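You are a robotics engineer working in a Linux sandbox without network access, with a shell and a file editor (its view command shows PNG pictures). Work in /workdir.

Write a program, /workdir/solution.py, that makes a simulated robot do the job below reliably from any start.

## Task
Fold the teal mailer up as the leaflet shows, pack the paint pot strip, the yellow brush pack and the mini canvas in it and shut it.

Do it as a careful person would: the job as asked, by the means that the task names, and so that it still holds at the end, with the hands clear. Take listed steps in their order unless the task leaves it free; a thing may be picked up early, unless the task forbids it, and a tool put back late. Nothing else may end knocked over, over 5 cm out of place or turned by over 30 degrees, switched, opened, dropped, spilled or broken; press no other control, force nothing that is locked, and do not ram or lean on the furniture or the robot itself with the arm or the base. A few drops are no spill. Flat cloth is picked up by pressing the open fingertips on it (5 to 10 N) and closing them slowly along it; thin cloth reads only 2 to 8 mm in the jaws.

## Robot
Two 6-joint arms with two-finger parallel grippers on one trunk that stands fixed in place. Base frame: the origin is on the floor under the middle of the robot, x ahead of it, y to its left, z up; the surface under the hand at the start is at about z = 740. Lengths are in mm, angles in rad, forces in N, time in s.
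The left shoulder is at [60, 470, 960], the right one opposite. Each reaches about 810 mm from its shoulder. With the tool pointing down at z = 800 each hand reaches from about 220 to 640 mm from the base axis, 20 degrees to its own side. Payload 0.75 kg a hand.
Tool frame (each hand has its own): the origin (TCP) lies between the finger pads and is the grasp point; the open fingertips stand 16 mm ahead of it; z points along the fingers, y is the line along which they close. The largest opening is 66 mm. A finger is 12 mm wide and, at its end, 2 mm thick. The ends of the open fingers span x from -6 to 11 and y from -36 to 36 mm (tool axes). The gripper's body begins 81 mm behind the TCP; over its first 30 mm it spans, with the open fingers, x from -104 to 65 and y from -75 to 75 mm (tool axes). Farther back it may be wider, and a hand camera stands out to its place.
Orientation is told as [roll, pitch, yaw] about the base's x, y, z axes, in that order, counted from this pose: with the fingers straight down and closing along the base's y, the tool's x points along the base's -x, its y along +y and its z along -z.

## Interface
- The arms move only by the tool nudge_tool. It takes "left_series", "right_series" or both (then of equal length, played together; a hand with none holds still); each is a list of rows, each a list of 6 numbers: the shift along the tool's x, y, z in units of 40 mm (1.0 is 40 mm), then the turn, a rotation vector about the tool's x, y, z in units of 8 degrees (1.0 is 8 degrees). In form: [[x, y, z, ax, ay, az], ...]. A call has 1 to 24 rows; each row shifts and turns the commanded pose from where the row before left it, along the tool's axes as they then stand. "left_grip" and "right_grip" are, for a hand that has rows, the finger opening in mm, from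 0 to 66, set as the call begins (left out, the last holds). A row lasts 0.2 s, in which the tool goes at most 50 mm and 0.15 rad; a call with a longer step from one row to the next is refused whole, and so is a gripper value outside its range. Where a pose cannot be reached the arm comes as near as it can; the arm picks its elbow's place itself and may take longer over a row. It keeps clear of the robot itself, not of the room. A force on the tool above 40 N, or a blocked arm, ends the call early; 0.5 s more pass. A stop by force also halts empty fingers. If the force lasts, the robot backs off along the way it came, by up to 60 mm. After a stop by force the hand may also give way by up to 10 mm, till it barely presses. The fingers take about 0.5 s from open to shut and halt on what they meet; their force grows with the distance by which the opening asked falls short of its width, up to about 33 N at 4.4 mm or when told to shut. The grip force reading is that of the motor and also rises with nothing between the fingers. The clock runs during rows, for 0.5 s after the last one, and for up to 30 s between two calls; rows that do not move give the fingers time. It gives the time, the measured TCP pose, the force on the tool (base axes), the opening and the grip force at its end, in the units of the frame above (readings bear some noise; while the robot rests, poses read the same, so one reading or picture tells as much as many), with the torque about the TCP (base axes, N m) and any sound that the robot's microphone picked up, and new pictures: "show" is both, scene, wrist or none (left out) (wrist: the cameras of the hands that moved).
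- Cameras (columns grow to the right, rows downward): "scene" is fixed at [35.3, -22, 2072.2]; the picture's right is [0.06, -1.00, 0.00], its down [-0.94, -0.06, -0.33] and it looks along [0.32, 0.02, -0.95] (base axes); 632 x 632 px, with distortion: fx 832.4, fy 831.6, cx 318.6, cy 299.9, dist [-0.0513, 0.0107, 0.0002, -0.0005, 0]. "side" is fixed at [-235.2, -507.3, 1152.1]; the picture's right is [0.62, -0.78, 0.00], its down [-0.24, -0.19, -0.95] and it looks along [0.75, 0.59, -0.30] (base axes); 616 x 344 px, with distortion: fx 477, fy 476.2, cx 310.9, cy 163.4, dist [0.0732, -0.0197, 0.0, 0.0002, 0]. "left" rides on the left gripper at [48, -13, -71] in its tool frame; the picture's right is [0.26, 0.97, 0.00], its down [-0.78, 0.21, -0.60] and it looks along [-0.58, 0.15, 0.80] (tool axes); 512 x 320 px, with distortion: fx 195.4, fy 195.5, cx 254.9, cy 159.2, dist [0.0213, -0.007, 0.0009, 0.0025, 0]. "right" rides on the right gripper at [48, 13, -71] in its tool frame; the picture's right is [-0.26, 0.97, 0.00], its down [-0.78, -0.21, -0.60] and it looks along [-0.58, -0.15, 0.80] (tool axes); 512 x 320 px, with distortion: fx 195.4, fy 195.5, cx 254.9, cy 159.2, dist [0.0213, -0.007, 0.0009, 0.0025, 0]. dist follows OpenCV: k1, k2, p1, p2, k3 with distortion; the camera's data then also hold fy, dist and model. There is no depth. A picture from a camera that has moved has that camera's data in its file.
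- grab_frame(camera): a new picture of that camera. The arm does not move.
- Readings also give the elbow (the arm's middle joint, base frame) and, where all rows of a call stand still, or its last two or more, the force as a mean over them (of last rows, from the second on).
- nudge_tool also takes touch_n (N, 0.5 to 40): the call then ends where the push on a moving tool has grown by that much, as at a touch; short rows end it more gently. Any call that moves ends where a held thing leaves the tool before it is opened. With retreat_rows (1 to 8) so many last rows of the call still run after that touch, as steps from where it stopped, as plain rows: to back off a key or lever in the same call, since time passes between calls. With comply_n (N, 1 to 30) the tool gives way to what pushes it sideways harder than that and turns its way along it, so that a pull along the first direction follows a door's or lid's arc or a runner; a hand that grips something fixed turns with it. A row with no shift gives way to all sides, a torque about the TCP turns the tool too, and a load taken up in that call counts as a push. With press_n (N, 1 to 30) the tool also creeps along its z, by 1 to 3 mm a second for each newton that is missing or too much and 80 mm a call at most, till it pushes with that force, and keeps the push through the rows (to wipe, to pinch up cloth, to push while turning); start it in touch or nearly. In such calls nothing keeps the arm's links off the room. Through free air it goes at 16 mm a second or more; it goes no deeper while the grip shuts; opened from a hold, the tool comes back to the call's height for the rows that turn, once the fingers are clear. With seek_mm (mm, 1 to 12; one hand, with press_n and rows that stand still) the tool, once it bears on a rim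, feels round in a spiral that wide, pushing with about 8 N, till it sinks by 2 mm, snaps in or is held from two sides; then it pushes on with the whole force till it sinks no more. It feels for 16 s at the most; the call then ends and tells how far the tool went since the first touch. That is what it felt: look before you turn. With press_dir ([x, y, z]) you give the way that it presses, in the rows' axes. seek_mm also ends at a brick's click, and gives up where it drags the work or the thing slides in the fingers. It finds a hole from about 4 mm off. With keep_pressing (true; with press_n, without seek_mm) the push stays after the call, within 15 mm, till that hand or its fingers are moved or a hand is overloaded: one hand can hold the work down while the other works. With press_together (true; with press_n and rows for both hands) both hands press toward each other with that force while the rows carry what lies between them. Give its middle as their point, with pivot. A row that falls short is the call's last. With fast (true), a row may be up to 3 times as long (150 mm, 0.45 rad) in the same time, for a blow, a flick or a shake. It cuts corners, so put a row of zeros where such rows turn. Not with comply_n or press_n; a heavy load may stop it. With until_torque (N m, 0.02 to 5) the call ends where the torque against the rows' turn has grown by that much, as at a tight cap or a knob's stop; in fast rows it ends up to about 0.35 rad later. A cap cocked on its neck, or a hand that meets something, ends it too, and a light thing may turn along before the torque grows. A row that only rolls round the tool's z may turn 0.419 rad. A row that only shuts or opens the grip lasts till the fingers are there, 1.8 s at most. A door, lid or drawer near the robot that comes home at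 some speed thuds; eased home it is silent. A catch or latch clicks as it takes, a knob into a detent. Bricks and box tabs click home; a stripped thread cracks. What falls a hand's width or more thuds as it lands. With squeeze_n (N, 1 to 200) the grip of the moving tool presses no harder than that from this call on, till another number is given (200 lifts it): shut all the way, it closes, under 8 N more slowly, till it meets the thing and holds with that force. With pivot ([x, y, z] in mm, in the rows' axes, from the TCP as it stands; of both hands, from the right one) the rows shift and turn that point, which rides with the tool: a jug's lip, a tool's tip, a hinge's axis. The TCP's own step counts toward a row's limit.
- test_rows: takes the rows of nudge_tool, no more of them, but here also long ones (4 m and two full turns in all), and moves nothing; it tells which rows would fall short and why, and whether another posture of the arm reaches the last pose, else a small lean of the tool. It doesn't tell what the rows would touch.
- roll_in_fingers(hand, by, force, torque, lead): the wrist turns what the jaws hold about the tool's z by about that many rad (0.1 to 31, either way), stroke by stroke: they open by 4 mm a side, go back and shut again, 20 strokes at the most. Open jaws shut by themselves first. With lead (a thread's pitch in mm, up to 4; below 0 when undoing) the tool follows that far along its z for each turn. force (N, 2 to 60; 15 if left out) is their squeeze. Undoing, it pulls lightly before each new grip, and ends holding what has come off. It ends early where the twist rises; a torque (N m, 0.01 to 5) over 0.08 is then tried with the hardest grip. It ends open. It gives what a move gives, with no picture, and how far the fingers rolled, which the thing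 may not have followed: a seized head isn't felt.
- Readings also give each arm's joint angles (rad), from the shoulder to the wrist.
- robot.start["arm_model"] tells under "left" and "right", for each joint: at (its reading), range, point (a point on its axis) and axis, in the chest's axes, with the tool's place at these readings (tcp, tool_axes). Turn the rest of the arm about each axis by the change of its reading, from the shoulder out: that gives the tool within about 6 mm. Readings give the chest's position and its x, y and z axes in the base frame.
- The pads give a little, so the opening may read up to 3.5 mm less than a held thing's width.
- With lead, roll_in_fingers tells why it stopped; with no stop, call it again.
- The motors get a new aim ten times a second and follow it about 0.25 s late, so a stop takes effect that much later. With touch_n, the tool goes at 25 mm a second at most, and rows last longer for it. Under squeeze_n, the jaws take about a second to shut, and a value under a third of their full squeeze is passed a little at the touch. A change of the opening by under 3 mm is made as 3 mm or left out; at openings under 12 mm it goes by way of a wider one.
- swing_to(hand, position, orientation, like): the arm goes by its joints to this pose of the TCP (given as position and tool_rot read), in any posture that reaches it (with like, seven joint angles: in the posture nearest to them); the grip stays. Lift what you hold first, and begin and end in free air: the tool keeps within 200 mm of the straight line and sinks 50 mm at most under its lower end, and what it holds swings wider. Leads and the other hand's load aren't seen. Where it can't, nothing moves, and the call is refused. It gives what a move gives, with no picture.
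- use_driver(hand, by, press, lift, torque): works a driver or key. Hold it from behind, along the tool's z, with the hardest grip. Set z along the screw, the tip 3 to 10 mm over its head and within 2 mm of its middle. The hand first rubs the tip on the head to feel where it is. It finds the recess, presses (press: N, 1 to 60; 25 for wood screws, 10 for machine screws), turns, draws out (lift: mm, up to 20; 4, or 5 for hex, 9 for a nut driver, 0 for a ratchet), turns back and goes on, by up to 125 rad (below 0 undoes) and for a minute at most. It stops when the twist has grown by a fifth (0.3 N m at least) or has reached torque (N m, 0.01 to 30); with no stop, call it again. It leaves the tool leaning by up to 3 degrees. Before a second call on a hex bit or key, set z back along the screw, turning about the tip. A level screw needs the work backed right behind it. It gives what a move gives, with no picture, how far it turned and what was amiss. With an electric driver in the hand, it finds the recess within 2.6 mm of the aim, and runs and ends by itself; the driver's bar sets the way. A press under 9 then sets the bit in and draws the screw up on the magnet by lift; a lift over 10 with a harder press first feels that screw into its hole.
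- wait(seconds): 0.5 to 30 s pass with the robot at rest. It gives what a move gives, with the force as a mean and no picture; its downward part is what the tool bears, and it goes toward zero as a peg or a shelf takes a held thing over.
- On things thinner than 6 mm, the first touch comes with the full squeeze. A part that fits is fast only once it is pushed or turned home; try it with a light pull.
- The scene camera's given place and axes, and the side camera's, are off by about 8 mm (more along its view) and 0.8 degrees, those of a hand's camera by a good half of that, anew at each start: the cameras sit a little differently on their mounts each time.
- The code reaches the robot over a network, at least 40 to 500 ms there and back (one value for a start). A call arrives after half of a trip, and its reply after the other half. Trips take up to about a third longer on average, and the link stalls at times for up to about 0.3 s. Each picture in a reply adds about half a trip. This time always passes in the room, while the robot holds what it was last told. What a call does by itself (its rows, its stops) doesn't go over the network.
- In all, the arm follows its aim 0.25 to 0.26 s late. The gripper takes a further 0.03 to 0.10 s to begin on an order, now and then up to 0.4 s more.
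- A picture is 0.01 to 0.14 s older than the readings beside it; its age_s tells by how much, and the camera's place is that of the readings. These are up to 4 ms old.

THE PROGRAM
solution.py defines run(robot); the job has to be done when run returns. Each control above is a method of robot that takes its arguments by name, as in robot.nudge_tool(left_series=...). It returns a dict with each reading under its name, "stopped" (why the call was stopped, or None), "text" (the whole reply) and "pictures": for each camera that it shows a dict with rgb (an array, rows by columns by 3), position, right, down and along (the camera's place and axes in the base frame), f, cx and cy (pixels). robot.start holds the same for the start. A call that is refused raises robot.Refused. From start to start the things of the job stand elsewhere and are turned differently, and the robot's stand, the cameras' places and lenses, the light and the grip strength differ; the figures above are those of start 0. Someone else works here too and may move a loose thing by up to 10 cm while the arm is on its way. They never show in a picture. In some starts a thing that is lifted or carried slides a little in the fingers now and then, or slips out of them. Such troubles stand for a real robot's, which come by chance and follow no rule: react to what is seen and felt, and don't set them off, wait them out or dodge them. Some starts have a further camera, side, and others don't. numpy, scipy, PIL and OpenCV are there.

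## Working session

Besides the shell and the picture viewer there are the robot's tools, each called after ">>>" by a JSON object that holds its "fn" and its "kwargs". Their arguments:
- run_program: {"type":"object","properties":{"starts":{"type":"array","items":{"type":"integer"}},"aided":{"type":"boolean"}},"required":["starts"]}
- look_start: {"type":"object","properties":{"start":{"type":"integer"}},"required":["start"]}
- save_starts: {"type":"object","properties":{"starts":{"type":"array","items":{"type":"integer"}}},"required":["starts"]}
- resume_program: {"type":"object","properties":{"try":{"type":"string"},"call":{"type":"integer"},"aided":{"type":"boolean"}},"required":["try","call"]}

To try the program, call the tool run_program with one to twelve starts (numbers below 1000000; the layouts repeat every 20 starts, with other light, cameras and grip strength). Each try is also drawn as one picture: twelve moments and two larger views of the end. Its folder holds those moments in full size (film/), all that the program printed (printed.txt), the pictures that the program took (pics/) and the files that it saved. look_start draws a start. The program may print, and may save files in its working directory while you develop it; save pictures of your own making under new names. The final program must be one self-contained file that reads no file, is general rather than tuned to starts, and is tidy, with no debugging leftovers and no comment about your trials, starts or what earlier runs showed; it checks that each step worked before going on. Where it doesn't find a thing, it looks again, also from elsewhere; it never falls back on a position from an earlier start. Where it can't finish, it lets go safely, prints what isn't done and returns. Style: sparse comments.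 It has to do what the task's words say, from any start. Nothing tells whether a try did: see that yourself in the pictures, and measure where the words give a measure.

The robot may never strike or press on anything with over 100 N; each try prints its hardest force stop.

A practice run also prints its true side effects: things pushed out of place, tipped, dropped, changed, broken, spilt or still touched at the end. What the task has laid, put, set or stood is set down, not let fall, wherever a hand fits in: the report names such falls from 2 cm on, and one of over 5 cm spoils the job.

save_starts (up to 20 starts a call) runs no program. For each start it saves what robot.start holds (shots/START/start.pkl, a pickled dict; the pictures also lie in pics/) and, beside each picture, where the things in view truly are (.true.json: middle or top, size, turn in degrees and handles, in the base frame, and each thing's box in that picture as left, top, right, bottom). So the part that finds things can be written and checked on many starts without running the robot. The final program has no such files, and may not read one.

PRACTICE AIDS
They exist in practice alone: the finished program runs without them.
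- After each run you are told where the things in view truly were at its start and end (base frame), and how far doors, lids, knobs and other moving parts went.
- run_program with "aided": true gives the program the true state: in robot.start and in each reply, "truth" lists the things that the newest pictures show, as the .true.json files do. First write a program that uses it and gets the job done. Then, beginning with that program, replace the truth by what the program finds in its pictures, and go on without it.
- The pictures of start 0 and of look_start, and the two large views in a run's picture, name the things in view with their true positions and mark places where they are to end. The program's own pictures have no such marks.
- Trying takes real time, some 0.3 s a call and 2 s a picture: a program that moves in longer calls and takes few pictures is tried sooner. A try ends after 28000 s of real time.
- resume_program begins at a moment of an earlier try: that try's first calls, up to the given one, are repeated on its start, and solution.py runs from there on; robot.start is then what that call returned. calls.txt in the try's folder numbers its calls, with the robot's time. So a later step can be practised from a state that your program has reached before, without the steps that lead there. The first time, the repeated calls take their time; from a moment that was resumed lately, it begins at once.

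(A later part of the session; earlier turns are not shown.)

```bash
cd /workdir; cat src/c_job.py src/d_hands.py
```

```text
WALL_STATES = [(0, 0, 0), (12, 8, 8), (25, 20, 12), (40, 40, 30), (52, 58, 51), (65, 65, 65), (78, 75, 85),
               (50, 22, 3), (28, 60, 3), (50, 60, 8), (90, 81, 98)]
RANGES = {'back wall': (0, 110), 'front wall': (0, 110), 'lid': (0, 90), 'tuck flap': (0, 90),
          **{side + ' lid wing': (0, 100) for side in SIDES.values()},
          **{side + end + ' ear': (-50, 90) for side in SIDES.values() for end in (' front', ' back')}}


def tool(lean_u=0, lean_v=0, spin=0):
    """Tool axes: the hand leans toward +u and +v by these angles, and is spun about its fingers."""
    return expm(np.radians(vec(-lean_v, lean_u, 0))) @ rz(spin) @ DOWN


def hand(arm, lean_u=0, lean_out=0, spin=0):
    """The same, mirrored for the right hand."""
    return tool(lean_u, lean_out * arm.side, spin * arm.side)


def wall_angles(side, state):
    return {side + ' ' + part: angle for part, angle in zip(('outer wall', 'wall top', 'inner wall'), state)}


class Eyes(Rig):
    """Knows where the mailer is (place: x, y, yaw) and how far each of its creases is folded (angles)."""

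    def __init__(self, robot):
        super().__init__(robot)
        self.scene_fix = np.zeros(6)
        self.place = None
        self.angles = dict.fromkeys(HINGES, 0.0)
        self.loose, self.moving = set(), set()

    def view_of(self, name, picture):
        if name == 'scene':
            view = View(picture, picture['position'], camera_axes(picture))
            view.nudge(self.scene_fix)
        else:
            arm = self.left if name == 'left' else self.right
            view = View(picture, *arm.camera_pose(arm.joints_of(picture)))
        for arm in self.arms:
            if arm.name != name:
                view.hide(arm.balls())
        return view

    def look(self, name):
        return self.view_of(name, self.call('grab_frame', camera=name)['pictures'][name])

    def at(self, p, R, force=(0, 0, 0)):
        """A pose that is given in the mailer's frame."""
        M = rz(self.place[2])
        return Pose(on_table(self.place, vec(*p)), M @ R, M @ vec(*force))

    def local(self, p):
        return rz(-self.place[2]) @ (p - vec(*self.place[:2], TABLE))

    def tips(self, arm):
        return self.local(arm.pose().p)

    def parked(self, arm):
        return Pose((130, 190 * arm.side, 1000), hand(arm, spin=-70))

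    def ready(self, arm):
        return Pose((self.place[0] - 70, self.place[1] + 300 * arm.side, TABLE + 170), hand(arm, 0, 30, -75))

    def calibrate(self):
        """Finds both arms' errors, the scene camera's and the blank's place from views of the blank."""
        stations = [(330, 170, 940, 0, 10, -20), (400, 130, 860, -20, 0, 20), (330, 150, 830, 10, 45, -70),
                    (430, 170, 850, 0, 20, -125), (340, 120, 820, 0, 0, -60), (340, 130, 820, -20, 0, 15),
                    (400, 140, 840, 15, 50, -20), (330, 130, 850, 20, 15, -100)]
        for arm in self.arms:
            self.swing(arm, self.parked(arm))
        for _ in range(3):
            before = self.sight_from_scene()
            self.place = before[1][3]
            sights = []
            for x, y, z, *turns in stations:
                poses = {arm: Pose((x, y * arm.side, z), hand(arm, *turns)) for arm in self.arms}
                pictures = self.move(poses, step=35, free=True, hold=2, show='wrist')['pictures']
                for arm in self.arms:
                    sight = sight_blank(self.view_of(arm.name, pictures[arm.name]), self.place)
                    if sight is not None:
                        sights.append((arm, arm.joints_of(pictures[arm.name]), sight))
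                self.solve_calibration(before, sights)
            self.move({arm: [arm.goal.shifted((0, 40 * arm.side, 100)), self.parked(arm)] for arm in self.arms},
                      step=35, free=True)
            after = self.sight_from_scene()
            still = norm(after[1][3] - self.place) < 9
            if still and min(sum(sight[0] is arm for sight in sights) for arm in self.arms) > 4:
                return
        raise Failed('the hand cameras could not be matched to the blank')

    def sight_from_scene(self):
        for _ in range(3):
            picture = self.call('grab_frame', camera='scene')['pictures']['scene']
            sight = sight_blank(self.view_of('scene', picture), vec(320, 0, 0), half=500, spread=66)
            if sight is not None:
                return (picture['position'], camera_axes(picture)), sight
        raise Failed('no flat mailer in sight')

    def solve_calibration(self, scene, sights):
        sigma = np.r_[CAL_SIGMA, CAL_SIGMA, [10.0] * 3, np.radians([0.8] * 3), 100, 100, 20]
        mean = np.r_[np.zeros(36), self.place]
        (c, R), scene_sight = scene

        def errors(z):
            x = mean + z * sigma
            cal = {self.left: x[:15], self.right: x[15:30]}
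            out = [sight_error(sight, *arm.camera_pose(q, cal[arm]), x[36:]) for arm, q, sight in sights]
            out = [e / (1 + e @ e / 40) ** 0.25 for e in out]
            return np.concatenate([z, sight_error(scene_sight, c + x[30:33], expm(x[33:36]) @ R, x[36:])] + out)

        now = np.r_[self.left.cal, self.right.cal, self.scene_fix, self.place]
        x = mean + least_squares(errors, (now - mean) / sigma, method='lm', xtol=1e-4, ftol=1e-4).x * sigma
        self.left.cal, self.right.cal, self.scene_fix, self.place = x[:15], x[15:30], x[30:36], x[36:]
        for arm in self.arms:
            arm.goal = arm.pose(arm.aim)

    def expect(self, angles):
        self.angles.update(angles)
        self.loose.update(angles)
        self.moving.update(angles)

    def survey(self):
        """With both hands out of the way: the mailer's place and angles, from all three cameras."""
        for lift in (0, 50, 100):
            self.move({arm: arm.route(self.ready(arm).shifted(UP * lift)) for arm in self.arms}, step=35, free=True)
            self.move({arm: arm.goal for arm in self.arms}, grip=dict.fromkeys(self.arms, 66))
            views = [self.look(name) for name in ('scene', 'left', 'right')]
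            found = search_mailer(views[0], self.place, self.angles, 200, 45)
            starts = [found] if norm(found - self.place) < 12 else [found, self.place]
            fits = [self.fit_from(views, place) for place in starts]
            place, angles, agreeing = max(fits, key=lambda fit: overlap(views, *fit[:2]))
            if agreeing > 120:
                self.place = place
                self.angles.update({name: angles[name] for name in self.loose})
                return
        raise Failed('the mailer is not to be seen')

    def fit_from(self, views, place):
        choices = [[{name: angle} for angle in range(low, high + 1, 10)]
                   for name, (low, high) in RANGES.items() if name in self.moving]
        choices += [[wall_angles(side, state) for state in WALL_STATES]
                    for side in SIDES.values() if side + ' outer wall' in self.moving]
        place = fit_mailer(views, place, self.angles, self.loose, (14, 8))[0]
        return fit_mailer(views, place, search_angles(views, place, self.angles, choices), self.loose)

    def glance(self):
        """Follows a small shift of the mailer while the hands stay at work."""
        place, _, agreeing = fit_mailer([self.look('scene')], self.place, self.angles, self.loose)
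        if agreeing > 80:
            self.place = place


def on_panel(name, angles, u, v, z=CARD / 2):
    """A point of the flat blank in its folded place, and the axes of its panel."""
    R, t = folded(angles)[name]
    return R @ vec(u, v, z) + t, R


def touching(normal, R):
    """From the middle of the card to the middle of the shut fingertips that touch it on the side of normal."""
    return normal * (CARD / 2 + 2 * abs(normal @ R[:, 1]) + 6 * abs(normal @ R[:, 0]))


def jaw(R, way):
    """The direction in which the jaws open, on the side of way."""
    return R[:, 1] * np.sign(R[:, 1] @ way)


class Hands(Eyes):
    """Ways to hold the mailer and to move its panels. Paths give (point, tool axes, force) in the mailer's frame."""

    def other(self, arm):
        return self.right if arm is self.left else self.left

    def pause(self, seconds):
        self.call('wait', seconds=seconds)

    def press(self, arm, u, v, R, force, via=90):
        """Holds a flat panel down with the shut fingertips."""
        self.move({arm: arm.route(self.at((u, v, via), R))}, grip={arm: 0}, free=True)
        self.reach({arm: self.at((u, v, 14), R)})
        self.move({arm: self.at((u, v, 3), R, -4 * UP)}, step=4)
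        self.move({arm: self.at(self.tips(arm), R, -force * UP)}, step=4)

    def unpress(self, arm, lift=80):
        light = arm.goal.pushing()
        self.move({arm: [light, light.backed(12)]}, step=5, hold=0)
        self.move({arm: arm.goal.shifted(UP * lift)}, free=True)

    def before_wall(self, arm):
        return self.at((-100, 130 * arm.side, 105), hand(arm, -5, 15, 90))

    def clasp(self, arm, v=50, z=20, lean=20):
        """Holds the mailer down by its front wall, after drawing it back to its place if it has strayed."""
        grasp = lambda: self.at((-61.5, v * arm.side, z), hand(arm, 0, lean, 90))
        self.reach({arm: arm.route(self.before_wall(arm), grasp().backed(80 - z))}, grip={arm: 44}, tolerance=3)
        self.reach({arm: grasp()}, step=12)
        self.pinch(arm, 'the front wall')
        if self.astray(BOX_PLACE, 20, 7):
            self.place = BOX_PLACE.copy()
            self.reach({arm: grasp()}, step=10)
            self.glance()
        self.move({arm: arm.pose().pushing(-15 * UP)}, step=4)

    def unclasp(self, arm):
        light = arm.goal.pushing()
        self.move({arm: light})
        self.move({arm: light}, grip={arm: 30}, hold=2)
        self.move({arm: [light.backed(80 - self.local(light.p)[2]), self.before_wall(arm)]}, step=20, free=True)

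    def pinch(self, arm, what):
        self.move({arm: arm.goal}, grip={arm: 0}, hold=4)
        if not 0.7 < arm.width < 6:
            raise Failed('%s is not between the fingers' % what)

    def astray(self, place, mm, degrees):
        return norm(self.place[:2] - place[:2]) > mm or abs(self.place[2] - place[2]) > degrees

    def braced(self, arm, poses):
        """Paths for both hands: where the other one holds the mailer, it pushes back against these poses."""
        holder = self.other(arm)
        held = holder.goal
        if held.force[2] > -8:
            return {arm: poses}

        def toward_holder(pose):
            push, way = pose.force * LEVEL, (held.p - pose.p) * LEVEL
            if push @ way <= 0:
                return pose
            across = np.cross(UP, push)
            return pose.pushing(pose.force + across * np.clip(0.7 * (across @ way) / (push @ way), -0.4, 0.4))

        poses = [toward_holder(pose) for pose in poses]
        return {arm: poses, holder: [held.pushing(held.force * UP - 0.55 * pose.force * LEVEL) for pose in poses]}

    def sweep(self, arm, path, stops, push=0.0, most=16, step=5, gain=0.4, before=0.0):
        """Follows path(angle) from stop to stop, with a push along it that grows as the tips lag."""
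        way = lambda t: unit(path(t + 0.5)[0] - path(t - 0.5)[0])
        for first, last in zip(stops, stops[1:]):
            n, poses = max(1, int(abs(last - first) / step)), []
            for t, extra in zip(np.linspace(first, last, n + 1)[1:], np.linspace(before, push, n + 1)[1:]):
                p, R, force = path(t)
                poses.append(self.at(p, R, force + way(t) * extra))
            self.move(self.braced(arm, poses), step=30, hold=0)
            lag = (path(last)[0] - self.tips(arm)) @ way(last)
            before, push = push, np.clip(push + gain * lag, 0, most)
        return before

    def ease(self, arm, path, stops, force=(0, 0, 0), step=5):
        """Goes back with a panel that springs back."""
        self.sweep(arm, lambda t: path(t)[:2] + (vec(*force),), stops, most=0, step=step)

    def bear_down(self, arm, end, pose, top, beside=(0, 0, 0), follow=None):
        """Presses the front (end -1) or back wall over to the angle top, so that it comes to rest upright."""
        now = 140
        for k in range(9):
            t = min(top, now + 9)
            paths = self.braced(arm, [pose(t, np.clip(8 + 5 * (top - now), 0, 17 if k else 12))])
            paths.update(follow(t) if follow else {})
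            self.move(paths, step=4, hold=4 if k == 0 else 10 if now < top - 6 else 3)
            u, _, z = self.tips(arm) - beside
            u, z = end * u - 61.5, z - CARD / 2
            now = np.degrees(np.arctan2(z, u) % (2 * np.pi) + np.arcsin(min(1, 2.15 / np.hypot(u, z))))
            if now > top - 1.2:
                break
        self.move({arm: pose(top, 8)}, hold=0)
        self.pause(6)

    def let_go(self):
        """Takes the force off, opens the fingers and draws them out. A hand that pinches the card goes last."""
        for arm in sorted(self.arms, key=lambda arm: 0.7 < arm.width < 6):
            opening = {arm: min(66, arm.width + 26)} if arm.width > 0.7 else None
            for distance in (0, 30, 80):
                for away in (arm.pose().backed(distance), arm.pose().shifted(UP * distance)):
                    with suppress(Failed, self.robot.Refused):
                        self.move({arm: away}, step=12, hold=2, grip=opening, squeeze_n=200)
                        break
```

```bash
cd /workdir; cat src/e_fold.py
```

```text
BLANK_PLACE, BOX_PLACE = vec(327, -3, 0), vec(414, 12, 0)
EAR_IN = 62


def wing_pinch(arm, wall, wing, out=22):
    p, M = on_panel('left lid wing', {'back wall': wall, 'left lid wing': wing}, 168, 92 + out)
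    return p, M @ rz(-10) @ hand(arm, 0, 90, 180)


def under_flap(arm, outer, top, inner, out):
    """A point under the inner wall, at a distance out from its hinge."""
    angles = wall_angles(arm.name, (outer, top, inner))
    return on_panel(arm.name + ' inner wall', angles, -10, arm.side * (169.1 + out), -0.5)[0]


class Folder(Hands):
    """Folds the blank into an open tray."""

    def slide(self, to):
        """Slides the mailer by both side flaps, aiming a little beyond since it trails the fingers."""
        way = to - self.place
        to = to + np.r_[unit(way[:2]) * min(6, 0.4 * norm(way[:2])), np.clip(0.3 * way[2], -3.5, 3.5)]

        def footing(arm):
            for out, lean, u in itertools.product((3, 12, 21, 30, 39), (0, 12, 24), (-10, 35)):
                p, R = vec(u, 190 * arm.side, 0), hand(arm, lean + 1.5 - out / 2, out, -90)
                if all(arm.reaches(Pose(on_table(place, p), rz(place[2]) @ R)) for place in (self.place, to)):
                    return p, R
            raise Failed('the blank is out of reach')

        spot, R = {}, {}
        for arm in self.arms:
            spot[arm], R[arm] = footing(arm)
        over = lambda arm, z, force=0: self.at(spot[arm] + z * UP, R[arm], -force * UP)
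        self.move({arm: arm.route(over(arm, 70)) for arm in self.arms}, grip=dict.fromkeys(self.arms, 0), free=True)
        self.reach({arm: over(arm, 13) for arm in self.arms})
        self.move({arm: over(arm, 4, 9) for arm in self.arms}, step=4)
        tips = {arm: self.tips(arm) for arm in self.arms}
        paths = {arm: [arm.pose()] for arm in self.arms}
        n = int(max(norm((to - self.place)[:2]), 2 * abs(to[2] - self.place[2])) / 10) + 2
        for self.place in np.linspace(self.place, to, n + 1)[1:]:
            for arm, path in paths.items():
                pose = self.at(tips[arm], R[arm])
                path.append(pose.pushing(4 * unit(pose.p - path[-1].p) * LEVEL - 9 * UP))
        self.move({arm: path[1:] for arm, path in paths.items()}, step=10)
        self.move({arm: [self.at(tips[arm] + z * UP, R[arm]) for z in (0, 10)] for arm in self.arms}, step=5, hold=0)
        self.move({arm: arm.goal.shifted(70 * UP) for arm in self.arms}, free=True)

    def raise_wing(self):
        """Lifts the lid's left wing off the table by pushing a fingertip against its edge and up round the hinge."""
        left, right = self.arms
        hinge, R = vec(180, 92, CARD / 2), hand(left, 0, 10, 0)
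        outward = lambda t: vec(0, *cos_sin(t))
        edge = lambda t, beyond=0: hinge + (49.5 + beyond) * outward(t) - 18 * jaw(R, outward(0))
        self.press(right, 165, -50, hand(right, -15, 25, -20), 20)
        self.move({left: left.route(self.at(edge(0, 7) + 60 * UP, R))}, grip={left: 36}, free=True)
        self.reach({left: self.at(edge(0, 7) + 8 * UP, R)}, tolerance=2.5)
        self.move({left: self.at(edge(0, 6), R, -3 * UP)}, step=3)
        start = edge(0) * LEVEL + self.tips(left) * UP
        self.move(self.braced(left, [self.at(start + 3 * outward(0), R, -3 * UP), self.at(start, R, (0, -9, -4))]),
                  step=2, hold=4)
        self.move(self.braced(left, [self.at(start, R, (0, -9, -10))]), step=2)
        error = self.tips(left) - edge(0)
        self.expect({'left lid wing': 41})
        self.sweep(left, lambda t: (edge(t) + error, R, -outward(t) * np.interp(t, [30, 70], [9, 5.6])),
                   [0, 15, 35, 55, 78], 2, step=3, gain=0.3)
        self.pause(2)
        self.move(self.braced(left, [self.at(edge(47) + error, R, -5 * outward(39)), self.at(edge(39, 2), R),
                                     self.at(edge(39, 16), R), self.at(edge(39, 24) + 10 * UP, R)]), step=6)
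        self.move({left: left.goal.shifted(40 * UP)}, free=True)
        self.unpress(right)

    def take_wing(self):
        left, wall, wing = self.left, self.angles['back wall'], self.angles['left lid wing']
        wing = max(wing, np.interp(wall, [10, 40], [42, -20]))
        grasp = lambda out: self.at(*wing_pinch(left, wall, wing, out))
        self.reach({left: left.route(grasp(110)) + [grasp(58)]}, grip={left: 26 if wall < 15 else 44})
        self.reach({left: grasp(22)}, step=8)
        if norm(left.pose().p - left.goal.p) > 6:
            raise Failed('the fingers do not get round the lid\'s wing')
        self.pinch(left, 'the lid\'s wing')

    def release_wing(self):
        left = self.left
        self.move({left: left.goal.pushing()}, grip={left: 60}, hold=3)
        self.move({left: left.goal.shifted((0, 70, 30))}, step=10)

    def fold_back_wall(self):
        """By the wing, the left hand swings lid and back wall over toward the robot."""
        left, right = self.arms
        wall = self.angles['back wall']
        self.take_wing()
        self.press(right, -15, 20, hand(right, -20, 15, -90), 21)

        def path(t):
            p, R = wing_pinch(left, t, np.interp(t, [0, 30, 60, 90, 120, 150, 165], [41, 36, 20, 0, -20, -28, -30]))
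            return p, R, -vec(cos_sin(t)[0], 0, cos_sin(t)[1]) * np.interp(t, [0, 60, 98, 120, 160], [0, 2, 13, 9, 0])

        self.expect({'back wall': 55, 'left lid wing': 4})
        push = self.sweep(left, path, [min(wall, 90)] + [t for t in (15, 30, 45, 60, 80) if t > wall + 5] + [98], 2)
        if left.width < 0.7:
            raise Failed('the lid\'s wing has slipped from the fingers')
        self.unpress(right, 10)
        self.move({right: [right.goal.shifted((-40, -80, 40)), self.at((-80, -240, 170), hand(right, -10, 15, -90))]},
                  free=True)
        self.sweep(left, path, [98, 115, 130, 146], push, before=push)
        self.expect({'back wall': 90, 'left back ear': -42, 'right back ear': -42})
        R = hand(right, 5, 15, -20)
        on_wall = lambda t, force=0: self.at(on_panel('back wall', {'back wall': t}, 109.5, -20, -0.8)[0], R, -force * UP)
        self.move({right: right.route(self.at((0, -180, 170), R))}, free=True)
        self.reach({right: right.route(on_wall(132).shifted(50 * UP)) + [on_wall(132)]}, tolerance=2.5)
        self.bear_down(right, 1, on_wall, 162, follow=lambda t: {left: self.at(*path(t)[:2])})
        self.move({right: [on_wall(140), on_wall(140).shifted(40 * UP), self.at((0, -180, 150), R),
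                           self.at((-60, -240, 150), R)]}, step=15)
        self.ease(left, path, [162, 120, 86], -4 * UP)
        self.release_wing()

    def crease_front_wall(self):
        """The right hand keeps the front wall flat on the table while the left one tips the rest up by the wing."""
        left, right = self.arms
        self.take_wing()
        hinge, held = vec(-61.5, 0, CARD / 2), left.goal
        self.press(right, -75, -25, hand(right, -25, 20, -90), 21, via=70)
        p, R = self.local(held.p) - hinge, rz(-self.place[2]) @ held.R
        path = lambda t: (hinge + ry(-t) @ p, ry(-t) @ R, np.zeros(3))
        self.expect({'front wall': 27})
        self.sweep(left, path, [0, 12, 30, 52], 2, most=5, step=4)
        self.pause(4)
        self.ease(left, path, [52, 26])
        self.unpress(right, 40)
        self.ease(left, path, [26, 0])
        self.release_wing()

    def fold_front_wall(self):
        """The left hand pushes the front wall over in the crook of its open jaws."""
        left, right = self.arms
        self.move({left: left.route(self.at((-100, 60, 130), hand(left, -5, 5, -90))),
                   right: right.route(self.at((-10, -170, 100), hand(right, 0, 25, 0)))}, grip={left: 36}, free=True)
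        self.press(right, 20, -128, hand(right, 0, 29, 0), 19, via=50)
        begin = np.clip(self.angles['front wall'] - 5, 15, 70)

        def axes(t):
            R = hand(left, np.interp(t, [95, 140], [-13, -28]), 20, -90)
            return R, 18 * jaw(R, vec(1, 0, 0))

        def path(t):
            (c, s), (R, beside) = cos_sin(t), axes(t)
            along = vec(-c, 0, s)
            p = vec(-61.5, -66, CARD / 2) + beside - 2.15 * vec(s, 0, c)
            p += 58.5 * along + vec(3.4, 0, -12.6) if t < 75 else 46 * along
            return p, R, -along * np.interp(t, [28, 60, 90, 130], [8, 6, 3, 0])

        p, R, _ = path(begin)
        self.reach({left: left.route(self.at(p + vec(-12, 0, 60), R)) + [self.at(p + vec(-10, 0, 2), R)]}, step=10)
        self.move(self.braced(left, [self.at(p, R), self.at(*path(begin))]), step=4)
        self.expect({'front wall': 92, 'left front ear': -38, 'right front ear': -38})
        self.sweep(left, path, [begin] + [t for t in (40, 57, 75, 95, 115, 140) if t > begin + 4], 4)
        self.bear_down(left, -1, lambda t, force: self.at(*path(t)[:2], -force * UP), 159, axes(150)[1])
        self.ease(left, path, [159, 82])
        self.move({left: [left.goal.shifted((-10, 0, 5)), left.goal.shifted((-15, 20, 70))]}, step=10)
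        self.unpress(right)

    def fold_ears(self, arm):
        self.clasp(self.other(arm))
        for end, wall in ((-1, 'front'), (1, 'back')):
            name = '%s %s ear' % (arm.name, wall)

            def path(t):
                R = hand(arm, end * np.interp(t, [20, 100], [6, -13]), np.interp(t, [40, 100], [47, 55]),
                         np.interp(t, [-58, 0], [-76 if end < 0 else -90, -90]))
                p, M = on_panel(name, {wall + ' wall': 90, name: max(t, 0)}, end * np.interp(t, [-10, 60, 100], [71, 84, 82]),
                                arm.side * np.interp(t, [30, 80], [149, 144]))
                return p + touching(-M[:, 2], R) + vec(-end, 0.38 * arm.side, 0) * min(t, 0), R, np.zeros(3)

            if self.angles[name] < EAR_IN:
                start = self.at(*path(-58))
                self.reach({arm: arm.route(start.backed(60).shifted(30 * UP)) + [start]}, grip={arm: 0}, tolerance=3)
                self.expect({name: 87})
                self.sweep(arm, path, [-58, -10, 25, 60, 100, 130, 145, 153], 2, most=5, step=6)
                self.pause(4)
                self.ease(arm, path, [153, 74], step=10)
                self.move({arm: arm.goal.backed(70)}, free=True)
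        self.unclasp(self.other(arm))

    def fold_side_wall(self, arm):
        self.clasp(self.other(arm))
        sprung = sum(self.angles[name] for name in wall_angles(arm.name, WALL_STATES[0])) > 75
        self.expect(wall_angles(arm.name, WALL_STATES[4]))
        self.raise_sprung_wall(arm) if sprung else self.roll_flap(arm)
        if self.seat_wall(arm):
            self.expect(wall_angles(arm.name, WALL_STATES[-1]))
            self.expect({arm.name + end + ' ear': 90 for end in (' front', ' back')})
        self.unclasp(self.other(arm))

    def outer_finger(self, arm, p, opening, lean_u, lean_out, force=0):
        R = hand(arm, lean_u, lean_out, 0)
        return self.at(p + jaw(R, vec(0, arm.side, 0)) * (opening / 2 + 2), R, (0, -force * arm.side, 0))

    def roll_flap(self, arm):
        """The holder tips the mailer, the other hand scoops under the side flap and rolls it over the ears."""
        holder, s = self.other(arm), arm.side
        held = holder.goal
        scoop = lambda v, z: self.outer_finger(arm, vec(-10, v * s, z), 0, 0, 46)
        self.reach({arm: arm.route(scoop(250, 50)) + [scoop(243, 13)]}, grip={arm: 0}, tolerance=2.5)
        M, pivot = rz(self.place[2]) @ rx(6.5 * s) @ rz(-self.place[2]), on_table(self.place, vec(0, -103 * s, 0))
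        self.move({holder: [held.pushing(), Pose(pivot + M @ (held.p - pivot) + 3.25 * UP, M @ held.R)]}, step=4, hold=2)
        self.move({arm: scoop(212, 14)}, step=5)
        self.move({arm: [self.outer_finger(arm, under_flap(arm, 12, 6, 6, 44), 0, -2, 44),
                         self.outer_finger(arm, under_flap(arm, 16, 7, 7, 42), 0, -3, 43)],
                   holder: [held.pushing(), held]}, step=5)
        legs = [(0, [(30, 10, 10, 38, -6, 40), (45, 10, 10, 35, -10, 34), (62, 10, 10, 35, -15, 26),
                     (80, 12, 12, 35, -20, 18), (90, 18, 14, 35, -22, 14)]),
                (50, [(91, 40, 14, 36, -22, 6)]), (64, [(91, 62, 14, 38, -22, 0)]), (64, [(91, 84, 16, 42, -22, 0)])]
        for opening, keys in legs:
            poses = [self.outer_finger(arm, under_flap(arm, *key[:4]), opening, *key[4:], 1.5) for key in keys]
            self.move(self.braced(arm, poses), grip={arm: opening}, step=7)

    def raise_sprung_wall(self, arm):
        """Both fingers come from outside, one under the half rolled wall and one on its flap, and stand it up."""
        def pose(v, z, opening, lean_u, lean_out):
            R = hand(arm, lean_u, lean_out, 0)
            p = vec(-10, v * arm.side, z) - opening / 2 * jaw(R, vec(0, arm.side, 0))
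            return self.at(p, R, (0, -2 * arm.side, 0))

        start = pose(230, 14, 66, -4, 54).pushing()
        self.reach({arm: arm.route(start.backed(60)) + [start]}, grip={arm: 66}, tolerance=2.5)
        for key in ((160, 14, 66, -6, 54), (146, 29, 66, -9, 44), (134, 41, 66, -13, 34), (118, 48, 62, -17, 26),
                    (105, 50, 56, -20, 22), (105, 50, 56, -22, 2)):
            self.move(self.braced(arm, [pose(*key)]), grip={arm: key[2]}, step=6)

    def seat_wall(self, arm):
        """Closes the jaws on the rolled wall and draws it down till its tabs click into the floor."""
        def astride(opening, z, lean=0, force=2):
            v = arm.side * (105.5 - max(opening, 10) / 2)
            return self.at((-8, v, z), hand(arm, -22, lean, 0), -force * UP)

        R, self.heard = hand(arm, -22, 0, 0), ''
        for opening, z in ((56, 46), (47, 33), (38, 23), (30, 17)):
            self.move({arm: astride(opening, z)}, grip={arm: opening}, step=6)
            if self.tips(arm)[2] > z + 9:
                raise Failed('the jaws do not go down over the wall')
        self.move({arm: astride(18, 17)}, grip={arm: 0}, step=6, hold=3)
        for _ in range(3):
            self.move({arm: astride(arm.width - 3, 18, 13, -3)}, step=3, hold=2)
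            self.move({arm: astride(arm.width, 18, 0, 0)}, step=3)
            if arm.width < 12:
                break
        shut = 5 < arm.width < 14
        self.move({arm: self.at(self.tips(arm), R, -22 * UP)}, grip={arm: 0}, squeeze_n=14, step=3, hold=4)
        self.move({arm: arm.pose()})
        v = self.tips(arm)[1]
        self.move({arm: arm.goal}, grip={arm: 30}, hold=3, squeeze_n=200)
        self.move({arm: [self.at((-8, v, 30), R), self.at((-28, v, 100), R)]}, step=10)
        if shut and 'click' not in self.heard:
            R = hand(arm, -15, 10, -90)
            top = lambda z, force=0: self.at((-3, v, z), R, -force * UP)
            self.reach({arm: arm.route(self.at((-25, v, 110), R)) + [top(76)]}, grip={arm: 0})
            self.move({arm: [top(64, 6), top(63, 21)]}, step=4, hold=4)
            self.move({arm: [top(66), self.at((-25, v + 10 * arm.side, 120), R)]}, step=8)
        return shut
```

```bash
cd /workdir; cat src/f_pack.py src/g_lid.py src/h_job.py
```

```text
BEDS = {STRIP: (24, CARD), BRUSHES: (-12, CARD), CANVAS: (5, CARD + 17)}
LOOKOUTS = [(300, 380, 0), (480, 380, 0), (380, 280, 90), (430, 300, -70)]
SIDE_SPOTS = {STRIP: 450, BRUSHES: 500, CANVAS: 320}


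def item_outline(name, place):
    corners = np.array([(1, 1), (1, -1), (-1, -1), (-1, 1)]) * SIZES[name][:2] / 2
    return along_polygon(corners, 5)[0] @ rz(place[2])[:2, :2].T + place[:2]


def in_the_way(name, place):
    x, y = np.abs(item_outline(name, place)).T
    return np.any((y < 340) & (x < 680) | (y < 405) & (x > 330) & (x < 500))


def lean_in_tray(u):
    """The hand leans toward the robot so that its body clears the upright lid."""
    return np.interp(u, [-12, 5, 24], [-7, -16, -26])


def above(grasp):
    """The pose from which the hand's camera sees the whole of an item."""
    return grasp.backed(88).shifted(30 * grasp.R[:, 0])


class Packer(Folder):
    """Finds the items, puts them out of the way and later into the tray."""

    def __init__(self, robot):
        super().__init__(robot)
        self.items, self.packed, self.carrier = {}, set(), None

    def in_tray(self, place):
        u, v, _ = self.local(vec(*place[:2], 0))
        return bool(self.angles['back wall'] > 45 and abs(u) < 62 and abs(v) < 104)

    def well_packed(self, name, place):
        u, v = np.array([self.local(vec(*p, 0))[:2] for p in item_outline(name, place)]).T
        return np.abs(v).max() < 85 and np.abs(u).max() < 52 and (name == CANVAS or abs(u.mean() - BEDS[name][0]) < 13)

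    def locate(self, name):
        """An item's place (x, y, yaw), by the scene camera or else by those of the hands."""
        areas = [((480, y), 300, TABLE) for y in (300, -300)]
        areas += [(self.place, 45, TABLE + BEDS[name][1])] * self.in_tray(self.place)
        best = 0, None
        for lookout in [None] + LOOKOUTS:
            if lookout:
                x, y, spin = lookout
                poses = {arm: Pose((x, y * arm.side, 1000), hand(arm, spin=spin)) for arm in self.arms}
                self.move({arm: arm.route(poses[arm]) for arm in self.arms}, step=35, free=True)
            for camera in ('scene', 'left', 'right') if lookout else ('scene',):
                view = self.look(camera)
                best = max([best] + [find_item(view, name, *area) for area in areas], key=lambda match: match[0])
            if best[0] > SURE[name]:
                break
        if best[0] < SURE[name] / 2:
            raise Failed('the %s is not to be seen' % name)
        return best[1]

    def travel(self, arm, pose, **args):
        """Once the lid stands, the way leads along a lane at the hand's own side of the tray."""
        def in_lane(pose):
            short = max(0, 300 - arm.side * self.local(pose.p)[1]) * (self.angles['back wall'] > 45)
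            return pose.shifted(rz(self.place[2])[:, 1] * arm.side * short)

        return self.reach({arm: arm.route(in_lane(arm.goal), in_lane(pose), pose)}, tolerance=2.5, **args)

    def grasp_at(self, name, place, axes):
        R = rz(place[2]) @ axes
        level = BEDS[name][1] if self.in_tray(place) else 0
        height = 5 + 6 * abs(R[2, 0]) + abs(R[2, 1]) * SIZES[name][1] / 2
        return Pose((*place[:2], TABLE + level + height), R)

    def plan_grasp(self, arm, name, place):
        """Tool axes in the item's frame: as upright as the reach allows, the hand's body away from the leaflet."""
        if self.in_tray(place):
            spin = (place[2] - self.place[2] + 90 * arm.side + 90) % 180 - 90 - 90 * arm.side
            R = rz(self.place[2]) @ tool(lean_in_tray(self.local(vec(*place[:2], 0))[0]), 0, spin)
            return rz(-place[2]) @ R, 0
        options = []
        for flip, along, across in itertools.product((0, 180), range(-36, 37, 4), range(-18, 19, 3)):
            axes = rz(flip) @ tool(along, across)
            grasp = self.grasp_at(name, place, axes)
            farthest = max((grasp.p + grasp.R @ p)[0] for p in ((-106, 0, -116), (0, 75, -97), (0, -75, -97)))
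            options.append((abs(along) + 4 * abs(across) + 0.3 * max(0, farthest - 600) + 3 * grasp.R[1, 0] * -arm.side,
                            len(options), axes, along, grasp))
        for _, _, axes, along, grasp in sorted(options):
            if arm.reaches(grasp) and arm.reaches(above(grasp)):
                return axes, along
        raise Failed('the %s is out of reach' % name)

    def spot(self, arm, name, place, reach, least=0.3):
        """Looks for an item near a place with the hand's camera."""
        level = TABLE + (BEDS[name][1] if self.in_tray(place) else 0)
        score, seen = find_item(self.look(arm.name), name, place, reach, level)
        if score < least:
            raise Failed('the %s is not where it was' % name)
        seen[2] = place[2] + (seen[2] - place[2] + 90) % 180 - 90
        return seen

    def take(self, name, place):
        """Picks an item up. Returns the arm, its lean along the item, and how the item sits in the fingers."""
        arm = self.left if (name == STRIP if self.in_tray(place) else place[1] > self.place[1]) else self.right
        width, height = SIZES[name][1:]
        for _ in range(4):
            axes, along = self.plan_grasp(arm, name, place)
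            self.travel(arm, above(self.grasp_at(name, place, axes)), grip={arm: 66})
            before, place = place, self.spot(arm, name, place, 132)
            if norm(place - before) > 20:
                continue
            grasp = self.grasp_at(name, place, axes)
            self.reach({arm: grasp.backed(height + 12)}, grip={arm: min(66, width + 22 if self.in_tray(place) else 66)})
            before, place = place, self.spot(arm, name, place, 132, least=0.15)
            if norm(place - before) < 12:
                break
            self.move({arm: above(grasp)}, free=True)
        else:
            raise Failed('the %s does not lie still' % name)
        self.move({arm: arm.goal}, grip={arm: min(66, width + (13 if self.in_tray(place) else 20))})
        self.move({arm: grasp}, step=6)
        if arm.pose().p[2] > grasp.p[2] + 5:
            raise Failed('a finger has landed on the %s' % name)
        self.move({arm: arm.goal}, grip={arm: 0}, squeeze_n=12 if name == CANVAS else 20, hold=6)
        self.check_held(arm, name)
        seat, self.carrier = self.seat_in_fingers(arm, name, along), arm
        self.move({arm: grasp.backed(90 if self.in_tray(place) else 34)}, step=12, free=True, loosely=0)
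        self.check_held(arm, name)
        return arm, along, seat

    def check_held(self, arm, name):
        if not -9 < arm.width - SIZES[name][1] < 4:
            raise Failed('the %s is not between the fingers' % name)

    def seat_in_fingers(self, arm, name, along):
        """Where along the tool's x the hand's camera sees a long item, or nan."""
        if name == CANVAS:
            return np.nan
        view, now = self.look(arm.name), arm.pose()
        axes = now.R @ tool(along).T
        view.c = axes.T @ (view.c - now.p) + vec(0, 0, TABLE + 5 + 6 * abs(cos_sin(along)[1]))
        view.R = axes.T @ view.R
        score, place = find_item(view, name, (0, 0), 45, yaws=(0, 180))
        return place[0] if score > 0.2 else np.nan

    def let_go(self):
        """What is still carried is first lowered till it stands."""
        arm, self.carrier = self.carrier, None
        with suppress(Failed, self.robot.Refused):
            while arm and arm.width > 12 and TABLE + 7 < arm.pose().p[2] < arm.goal.p[2] + 4:
                self.move({arm: arm.goal.shifted(-6 * UP)}, step=6)
        super().let_go()

    def set_down(self, arm, name, pose):
        self.move({arm: [pose.backed(8), pose.pushing(-3 * UP)]}, step=7, hold=2, loosely=0)
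        self.move({arm: arm.pose()}, grip={arm: min(66, SIZES[name][1] + 11)}, squeeze_n=200, hold=3)
        self.carrier = None
        self.move({arm: pose.backed(75)}, step=12, free=True)
        self.move({arm: above(pose)}, grip={arm: 66}, free=True, hold=2)

    def put_aside(self, name):
        """Moves an item to a free spot beside the room that the folding needs."""
        self.items[name] = self.locate(name)
        arm, along, _ = self.take(name, self.items[name])
        others = np.concatenate([item_outline(other, place) for other, place in self.items.items() if other != name])
        spots = [vec(x, y * arm.side, yaw) for y in (450, 500) for x in range(290, 620, 15) for yaw in (0, 180)]
        for spot in sorted(spots, key=lambda p: abs(p[0] - SIDE_SPOTS[name]) + 3 * abs(p[1])):
            pose = self.grasp_at(name, spot, tool(along))
            gap = np.linalg.norm(item_outline(name, spot)[:, None] - others, axis=2).min()
            if gap > 32 and not in_the_way(name, spot) and arm.reaches(pose) and arm.reaches(above(pose)):
                break
        else:
            raise Failed('there is no room for the %s' % name)
        self.travel(arm, pose.shifted(30 * UP), step=18, loosely=0)
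        self.check_held(arm, name)
        self.set_down(arm, name, pose)
        self.items[name] = self.spot(arm, name, spot, 60)

    def pack(self, name):
        place = self.locate(name)
        if self.in_tray(place) and self.well_packed(name, place):
            return self.packed.add(name)
        arm, along, seat = self.take(name, place)
        u, level = BEDS[name]
        spin = -90 * arm.side
        bed = vec(*on_table(self.place, vec(u, 0, 0))[:2], self.place[2] + spin)
        pose = self.grasp_at(name, bed, rz(-spin) @ tool(lean_in_tray(u), 0, spin) @ DOWN @ tool(along))
        self.travel(arm, pose.backed(95), step=18, loosely=0)
        self.check_held(arm, name)
        slid = self.seat_in_fingers(arm, name, along) - seat
        if abs(slid) > 4:
            pose = pose.shifted(-slid * (pose.R @ tool(along).T)[:, 0])
        self.reach({arm: pose.backed(70)}, loosely=0)
        self.set_down(arm, name, pose)
        try:
            if self.well_packed(name, self.spot(arm, name, bed, 60, least=0.2)):
                self.packed.add(name)
        finally:
            self.travel(arm, self.ready(arm))


def on_lid(name, u, v, lid=0, flap=0):
    return on_panel(name, {'back wall': 90, 'lid': lid, name: lid if name == 'lid' else flap}, u, v)


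class Closer(Packer):
    """Creases the lid's flaps and shuts it."""

    def crease_tuck_flap(self):
        arm = self.left

        def path(t):
            p, M = on_lid('tuck flap', 262, 58, np.interp(t, [0, 40], [0, -4]), t)
            return p, M @ ry(90) @ hand(arm, 0, 66, 90), -4 * UP * np.clip(t / 30, 0, 1)

        self.move({arm: arm.route(self.at((-20, 220, 260), hand(arm, 0, 50, 60)))}, grip={arm: 44}, free=True)
        self.clasp(self.right, v=28, z=30, lean=8)
        begin = min(self.angles['tuck flap'], 50)
        start = self.at(*path(begin)).pushing()
        self.reach({arm: arm.route(start.backed(85))}, tolerance=3)
        self.reach({arm: start}, step=12)
        self.pinch(arm, 'the tuck flap')
        self.expect({'tuck flap': 64})
        self.sweep(arm, path, [begin, 55, 85, 115], most=0)
        self.pause(4)
        self.ease(arm, path, [115, 69])
        self.move({arm: arm.goal}, grip={arm: 30}, hold=2)
        self.move({arm: [arm.goal.backed(80), arm.goal.backed(130)]}, step=15, free=True)
        self.unclasp(self.right)

    def crease_wing(self, arm):
        name = arm.name + ' lid wing'

        def path(t):
            R = hand(arm, np.interp(t, [20, 100], [8, -15]), np.interp(t, [40, 100], [50, 58]), -90)
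            give = np.interp(t, [-20, 0, 20, 65, 100, 140], [0, 3, 11, 10, 3, -4])
            p, M = on_lid(name, 176, arm.side * np.interp(t, [20, 65], [132, 128]), give, max(t, 0))
            return p + touching(-M[:, 2], R) - vec(min(t, 0), 0, 0), R, np.zeros(3)

        self.clasp(self.other(arm), v=28, z=30, lean=8)
        start = self.at(*path(-20))
        self.reach({arm: arm.route(start.backed(50).shifted(30 * UP)) + [start]}, grip={arm: 0}, tolerance=3)
        self.expect({name: 93})
        self.sweep(arm, path, [-20, 10, 30, 50, 70, 100, 130, 150, 164], 3, most=6, step=6)
        self.pause(4)
        self.ease(arm, path, [164, 72], step=10)
        self.move({arm: arm.goal.backed(70)}, free=True)
        self.unclasp(self.other(arm))

    def lower_lid(self):
        """A fingertip on the lid's top edge leads it down, so that its crease takes a set."""
        arm = self.left

        def path(t):
            p, M = on_lid('lid', 240.2, -10, t)
            return (p + vec(np.interp(t, [0, 60], [-1, 5]), 0, 3), hand(arm, 0, np.interp(t, [0, 70], [45, 30]), 0),
                    -M[:, 0] * np.interp(t, [0, 15, 30, 50, 80], [13, 13, 6, 3, 0]))

        self.move({arm: arm.route(self.at((-70, 180, 240), hand(arm, 0, 20, -60)))}, grip={arm: 0}, free=True)
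        begin = self.angles['lid'] - 1
        p, R, force = path(begin)
        self.reach({arm: arm.route(self.at(p + vec(-10, 50, 45), R)) + [self.at(p + 16 * UP, R)]}, tolerance=2)
        self.move({arm: [self.at(p + 2 * UP, R, -3 * UP), self.at(p, R, force)]}, step=4)
        self.expect({'lid': 52})
        self.sweep(arm, path, [begin] + [t for t in (12, 26, 45, 65, 84) if t > begin + 4], 3, most=6, step=4)
        self.pause(5)
        self.ease(arm, path, [84, 42], step=8)
        self.move({arm: arm.goal.shifted(30 * UP)}, free=True)

    def tuck_in(self, v):
        """The left jaws take the lid's edge in their crook: one finger bends the flap in, the other leads the lid down.
        The right hand backs the tray."""
        left, right = self.arms
        R = hand(left, -38, 0, -90)
        half = 18 * jaw(R, UP)

        def crook(lid, inward):
            p, M = on_lid('lid', 240.2 - inward, v, lid)
            return p - M[:, 2] * CARD / 2 - half + 2 * M[:, 0] * (half @ M[:, 0])

        for lean in (45, 55, 62):
            behind = partial(self.at, R=hand(right, 10, lean, -90))
            if right.reaches(behind((84, v + 14, 42))):
                break
        clear = behind((84, v + 14, 42))
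        self.move({left: left.route(self.at((-90, 150, 190), hand(left, -30, 5, -90)))}, grip={left: 36}, free=True)
        self.reach({right: right.route(clear.backed(140)) + [clear]}, grip={right: 0}, tolerance=4)
        self.move({right: behind((72, v + 14, 42))}, step=4)
        p = crook(43, -24)
        self.reach({left: left.route(self.at(p + vec(-15, 0, 25), R)) + [self.at(p, R)]}, tolerance=3)
        extra, shift = np.zeros(3), np.zeros(3)
        for lid, inward, push, down in ((55, -3, 3, 1), (57, 9, 5, 1), (58, 15, 5.5, 1), (62, 16, 5.5, 2),
                                        (68, 15, 4.5, 3), (75, 10, 2.5, 4)):
            p, force = crook(lid, inward), vec(push, 0, -down) + extra
            self.move({left: self.at(p + shift, R, force), right: behind((72, v + 14, 42), force=(-0.45 * force[0], 0, 0))},
                      step=5)
            shift[0] = self.tips(right)[0] - 72
            extra = np.clip(extra + (p + shift - self.tips(left)) * (0.16, 0.1, 0.2), -3, 3)
        self.move({right: [clear, clear.backed(140)]}, step=15)

    def shut_lid(self):
        arm, v = self.left, -25

        def on_top(lid, lean, opening, force):
            p, M = on_lid('lid', 208, v, lid)
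            R = hand(arm, lean, np.interp(lean, [-25, 7], [4, 16]), -90)
            return self.at(p - M[:, 2] * CARD / 2 - opening / 2 * jaw(R, vec(1, 0, 0)), R, -force * UP)

        if self.angles['lid'] < 63:
            self.tuck_in(v)
            self.move({arm: on_top(76, -25, 36, 3)}, step=4, hold=0)
        else:
            self.reach({arm: arm.route(on_top(58, -10, 48, 0).shifted(30 * UP))}, grip={arm: 48})
        self.expect({'lid': 89, 'tuck flap': 89})
        self.move({arm: [on_top(78, -10, 48, 3), on_top(81, 7, 48, 3), on_top(90, 7, 48, 6)]}, grip={arm: 48}, step=4)
        self.move({arm: on_top(90, 7, 48, 14)}, hold=18)
        self.move({arm: [on_top(88, 7, 48, 0), arm.goal.pushing().shifted(70 * UP)]}, step=8)


class Job(Closer):
    def __init__(self, robot):
        super().__init__(robot)
        self.done = []

    def steps(self):
        """Each step: what it achieves, how it is done, and how to tell that it has worked."""
        a = self.angles
        for name in SIZES:
            yield ('making room at the ' + name, partial(self.put_aside, name),
                   lambda name=name: not in_the_way(name, self.items[name]))
        yield 'placing the blank', partial(self.slide, BLANK_PLACE), lambda: not self.astray(BLANK_PLACE, 18, 5)
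        yield 'raising the wing', self.raise_wing, lambda: a['left lid wing'] > 28
        yield 'the back wall', self.fold_back_wall, lambda: a['back wall'] > 79
        yield 'placing the blank again', partial(self.slide, BOX_PLACE), lambda: not self.astray(BOX_PLACE, 14, 4)
        yield 'creasing the front wall', self.crease_front_wall, lambda: a['front wall'] > 15
        yield 'the front wall', self.fold_front_wall, lambda: a['front wall'] > 79
        for arm in (self.right, self.left):
            yield ('the %s ears' % arm.name, partial(self.fold_ears, arm),
                   lambda arm=arm: min(a[arm.name + ' front ear'], a[arm.name + ' back ear']) >= EAR_IN)
        for arm in self.arms:
            yield 'the %s side wall' % arm.name, partial(self.fold_side_wall, arm), partial(self.wall_locked, arm)
        for name in SIZES:
            yield 'packing the ' + name, partial(self.pack, name), lambda name=name: name in self.packed
        yield 'the tuck flap', self.crease_tuck_flap, lambda: a['tuck flap'] > 48
        for arm in self.arms:
            yield ('the %s wing of the lid' % arm.name, partial(self.crease_wing, arm),
                   lambda arm=arm: a[arm.name + ' lid wing'] > 80)
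        yield 'lowering the lid', self.lower_lid, lambda: a['lid'] > 42
        yield 'shutting the lid', self.shut_lid, lambda: a['lid'] > 83

    def wall_locked(self, arm):
        if self.angles[arm.name + ' outer wall'] < 80:
            return False
        held = {**wall_angles(arm.name, WALL_STATES[-1]), arm.name + ' front ear': 90, arm.name + ' back ear': 90}
        if arm is self.right:
            held.update({'front wall': 90, 'back wall': 90})
        self.angles.update(held)
        self.loose -= set(held)
        return True

    def attempt(self, what, action):
        try:
            action()
        except (Failed, self.robot.Refused) as trouble:
            print('Trouble with %s: %s' % (what, trouble))
            self.let_go()
        self.survey()

    def work(self):
        if self.place is None:
            self.calibrate()
            self.items = {name: self.locate(name) for name in SIZES}
        for what, action, worked in self.steps():
            for tries in range(6):
                if what in self.done or worked():
                    break
                if tries == 5:
                    raise Failed('%s did not work' % what)
                self.attempt(what, action)
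            self.done.append(what)
            self.moving.clear()


def run(robot):
    job = Job(robot)
    try:
        job.work()
    except (Failed, robot.Refused) as trouble:
        job.let_go()
        print('Gave up: %s. Not done: %s.' % (trouble, ', '.join(s[0] for s in job.steps() if s[0] not in job.done)))
```

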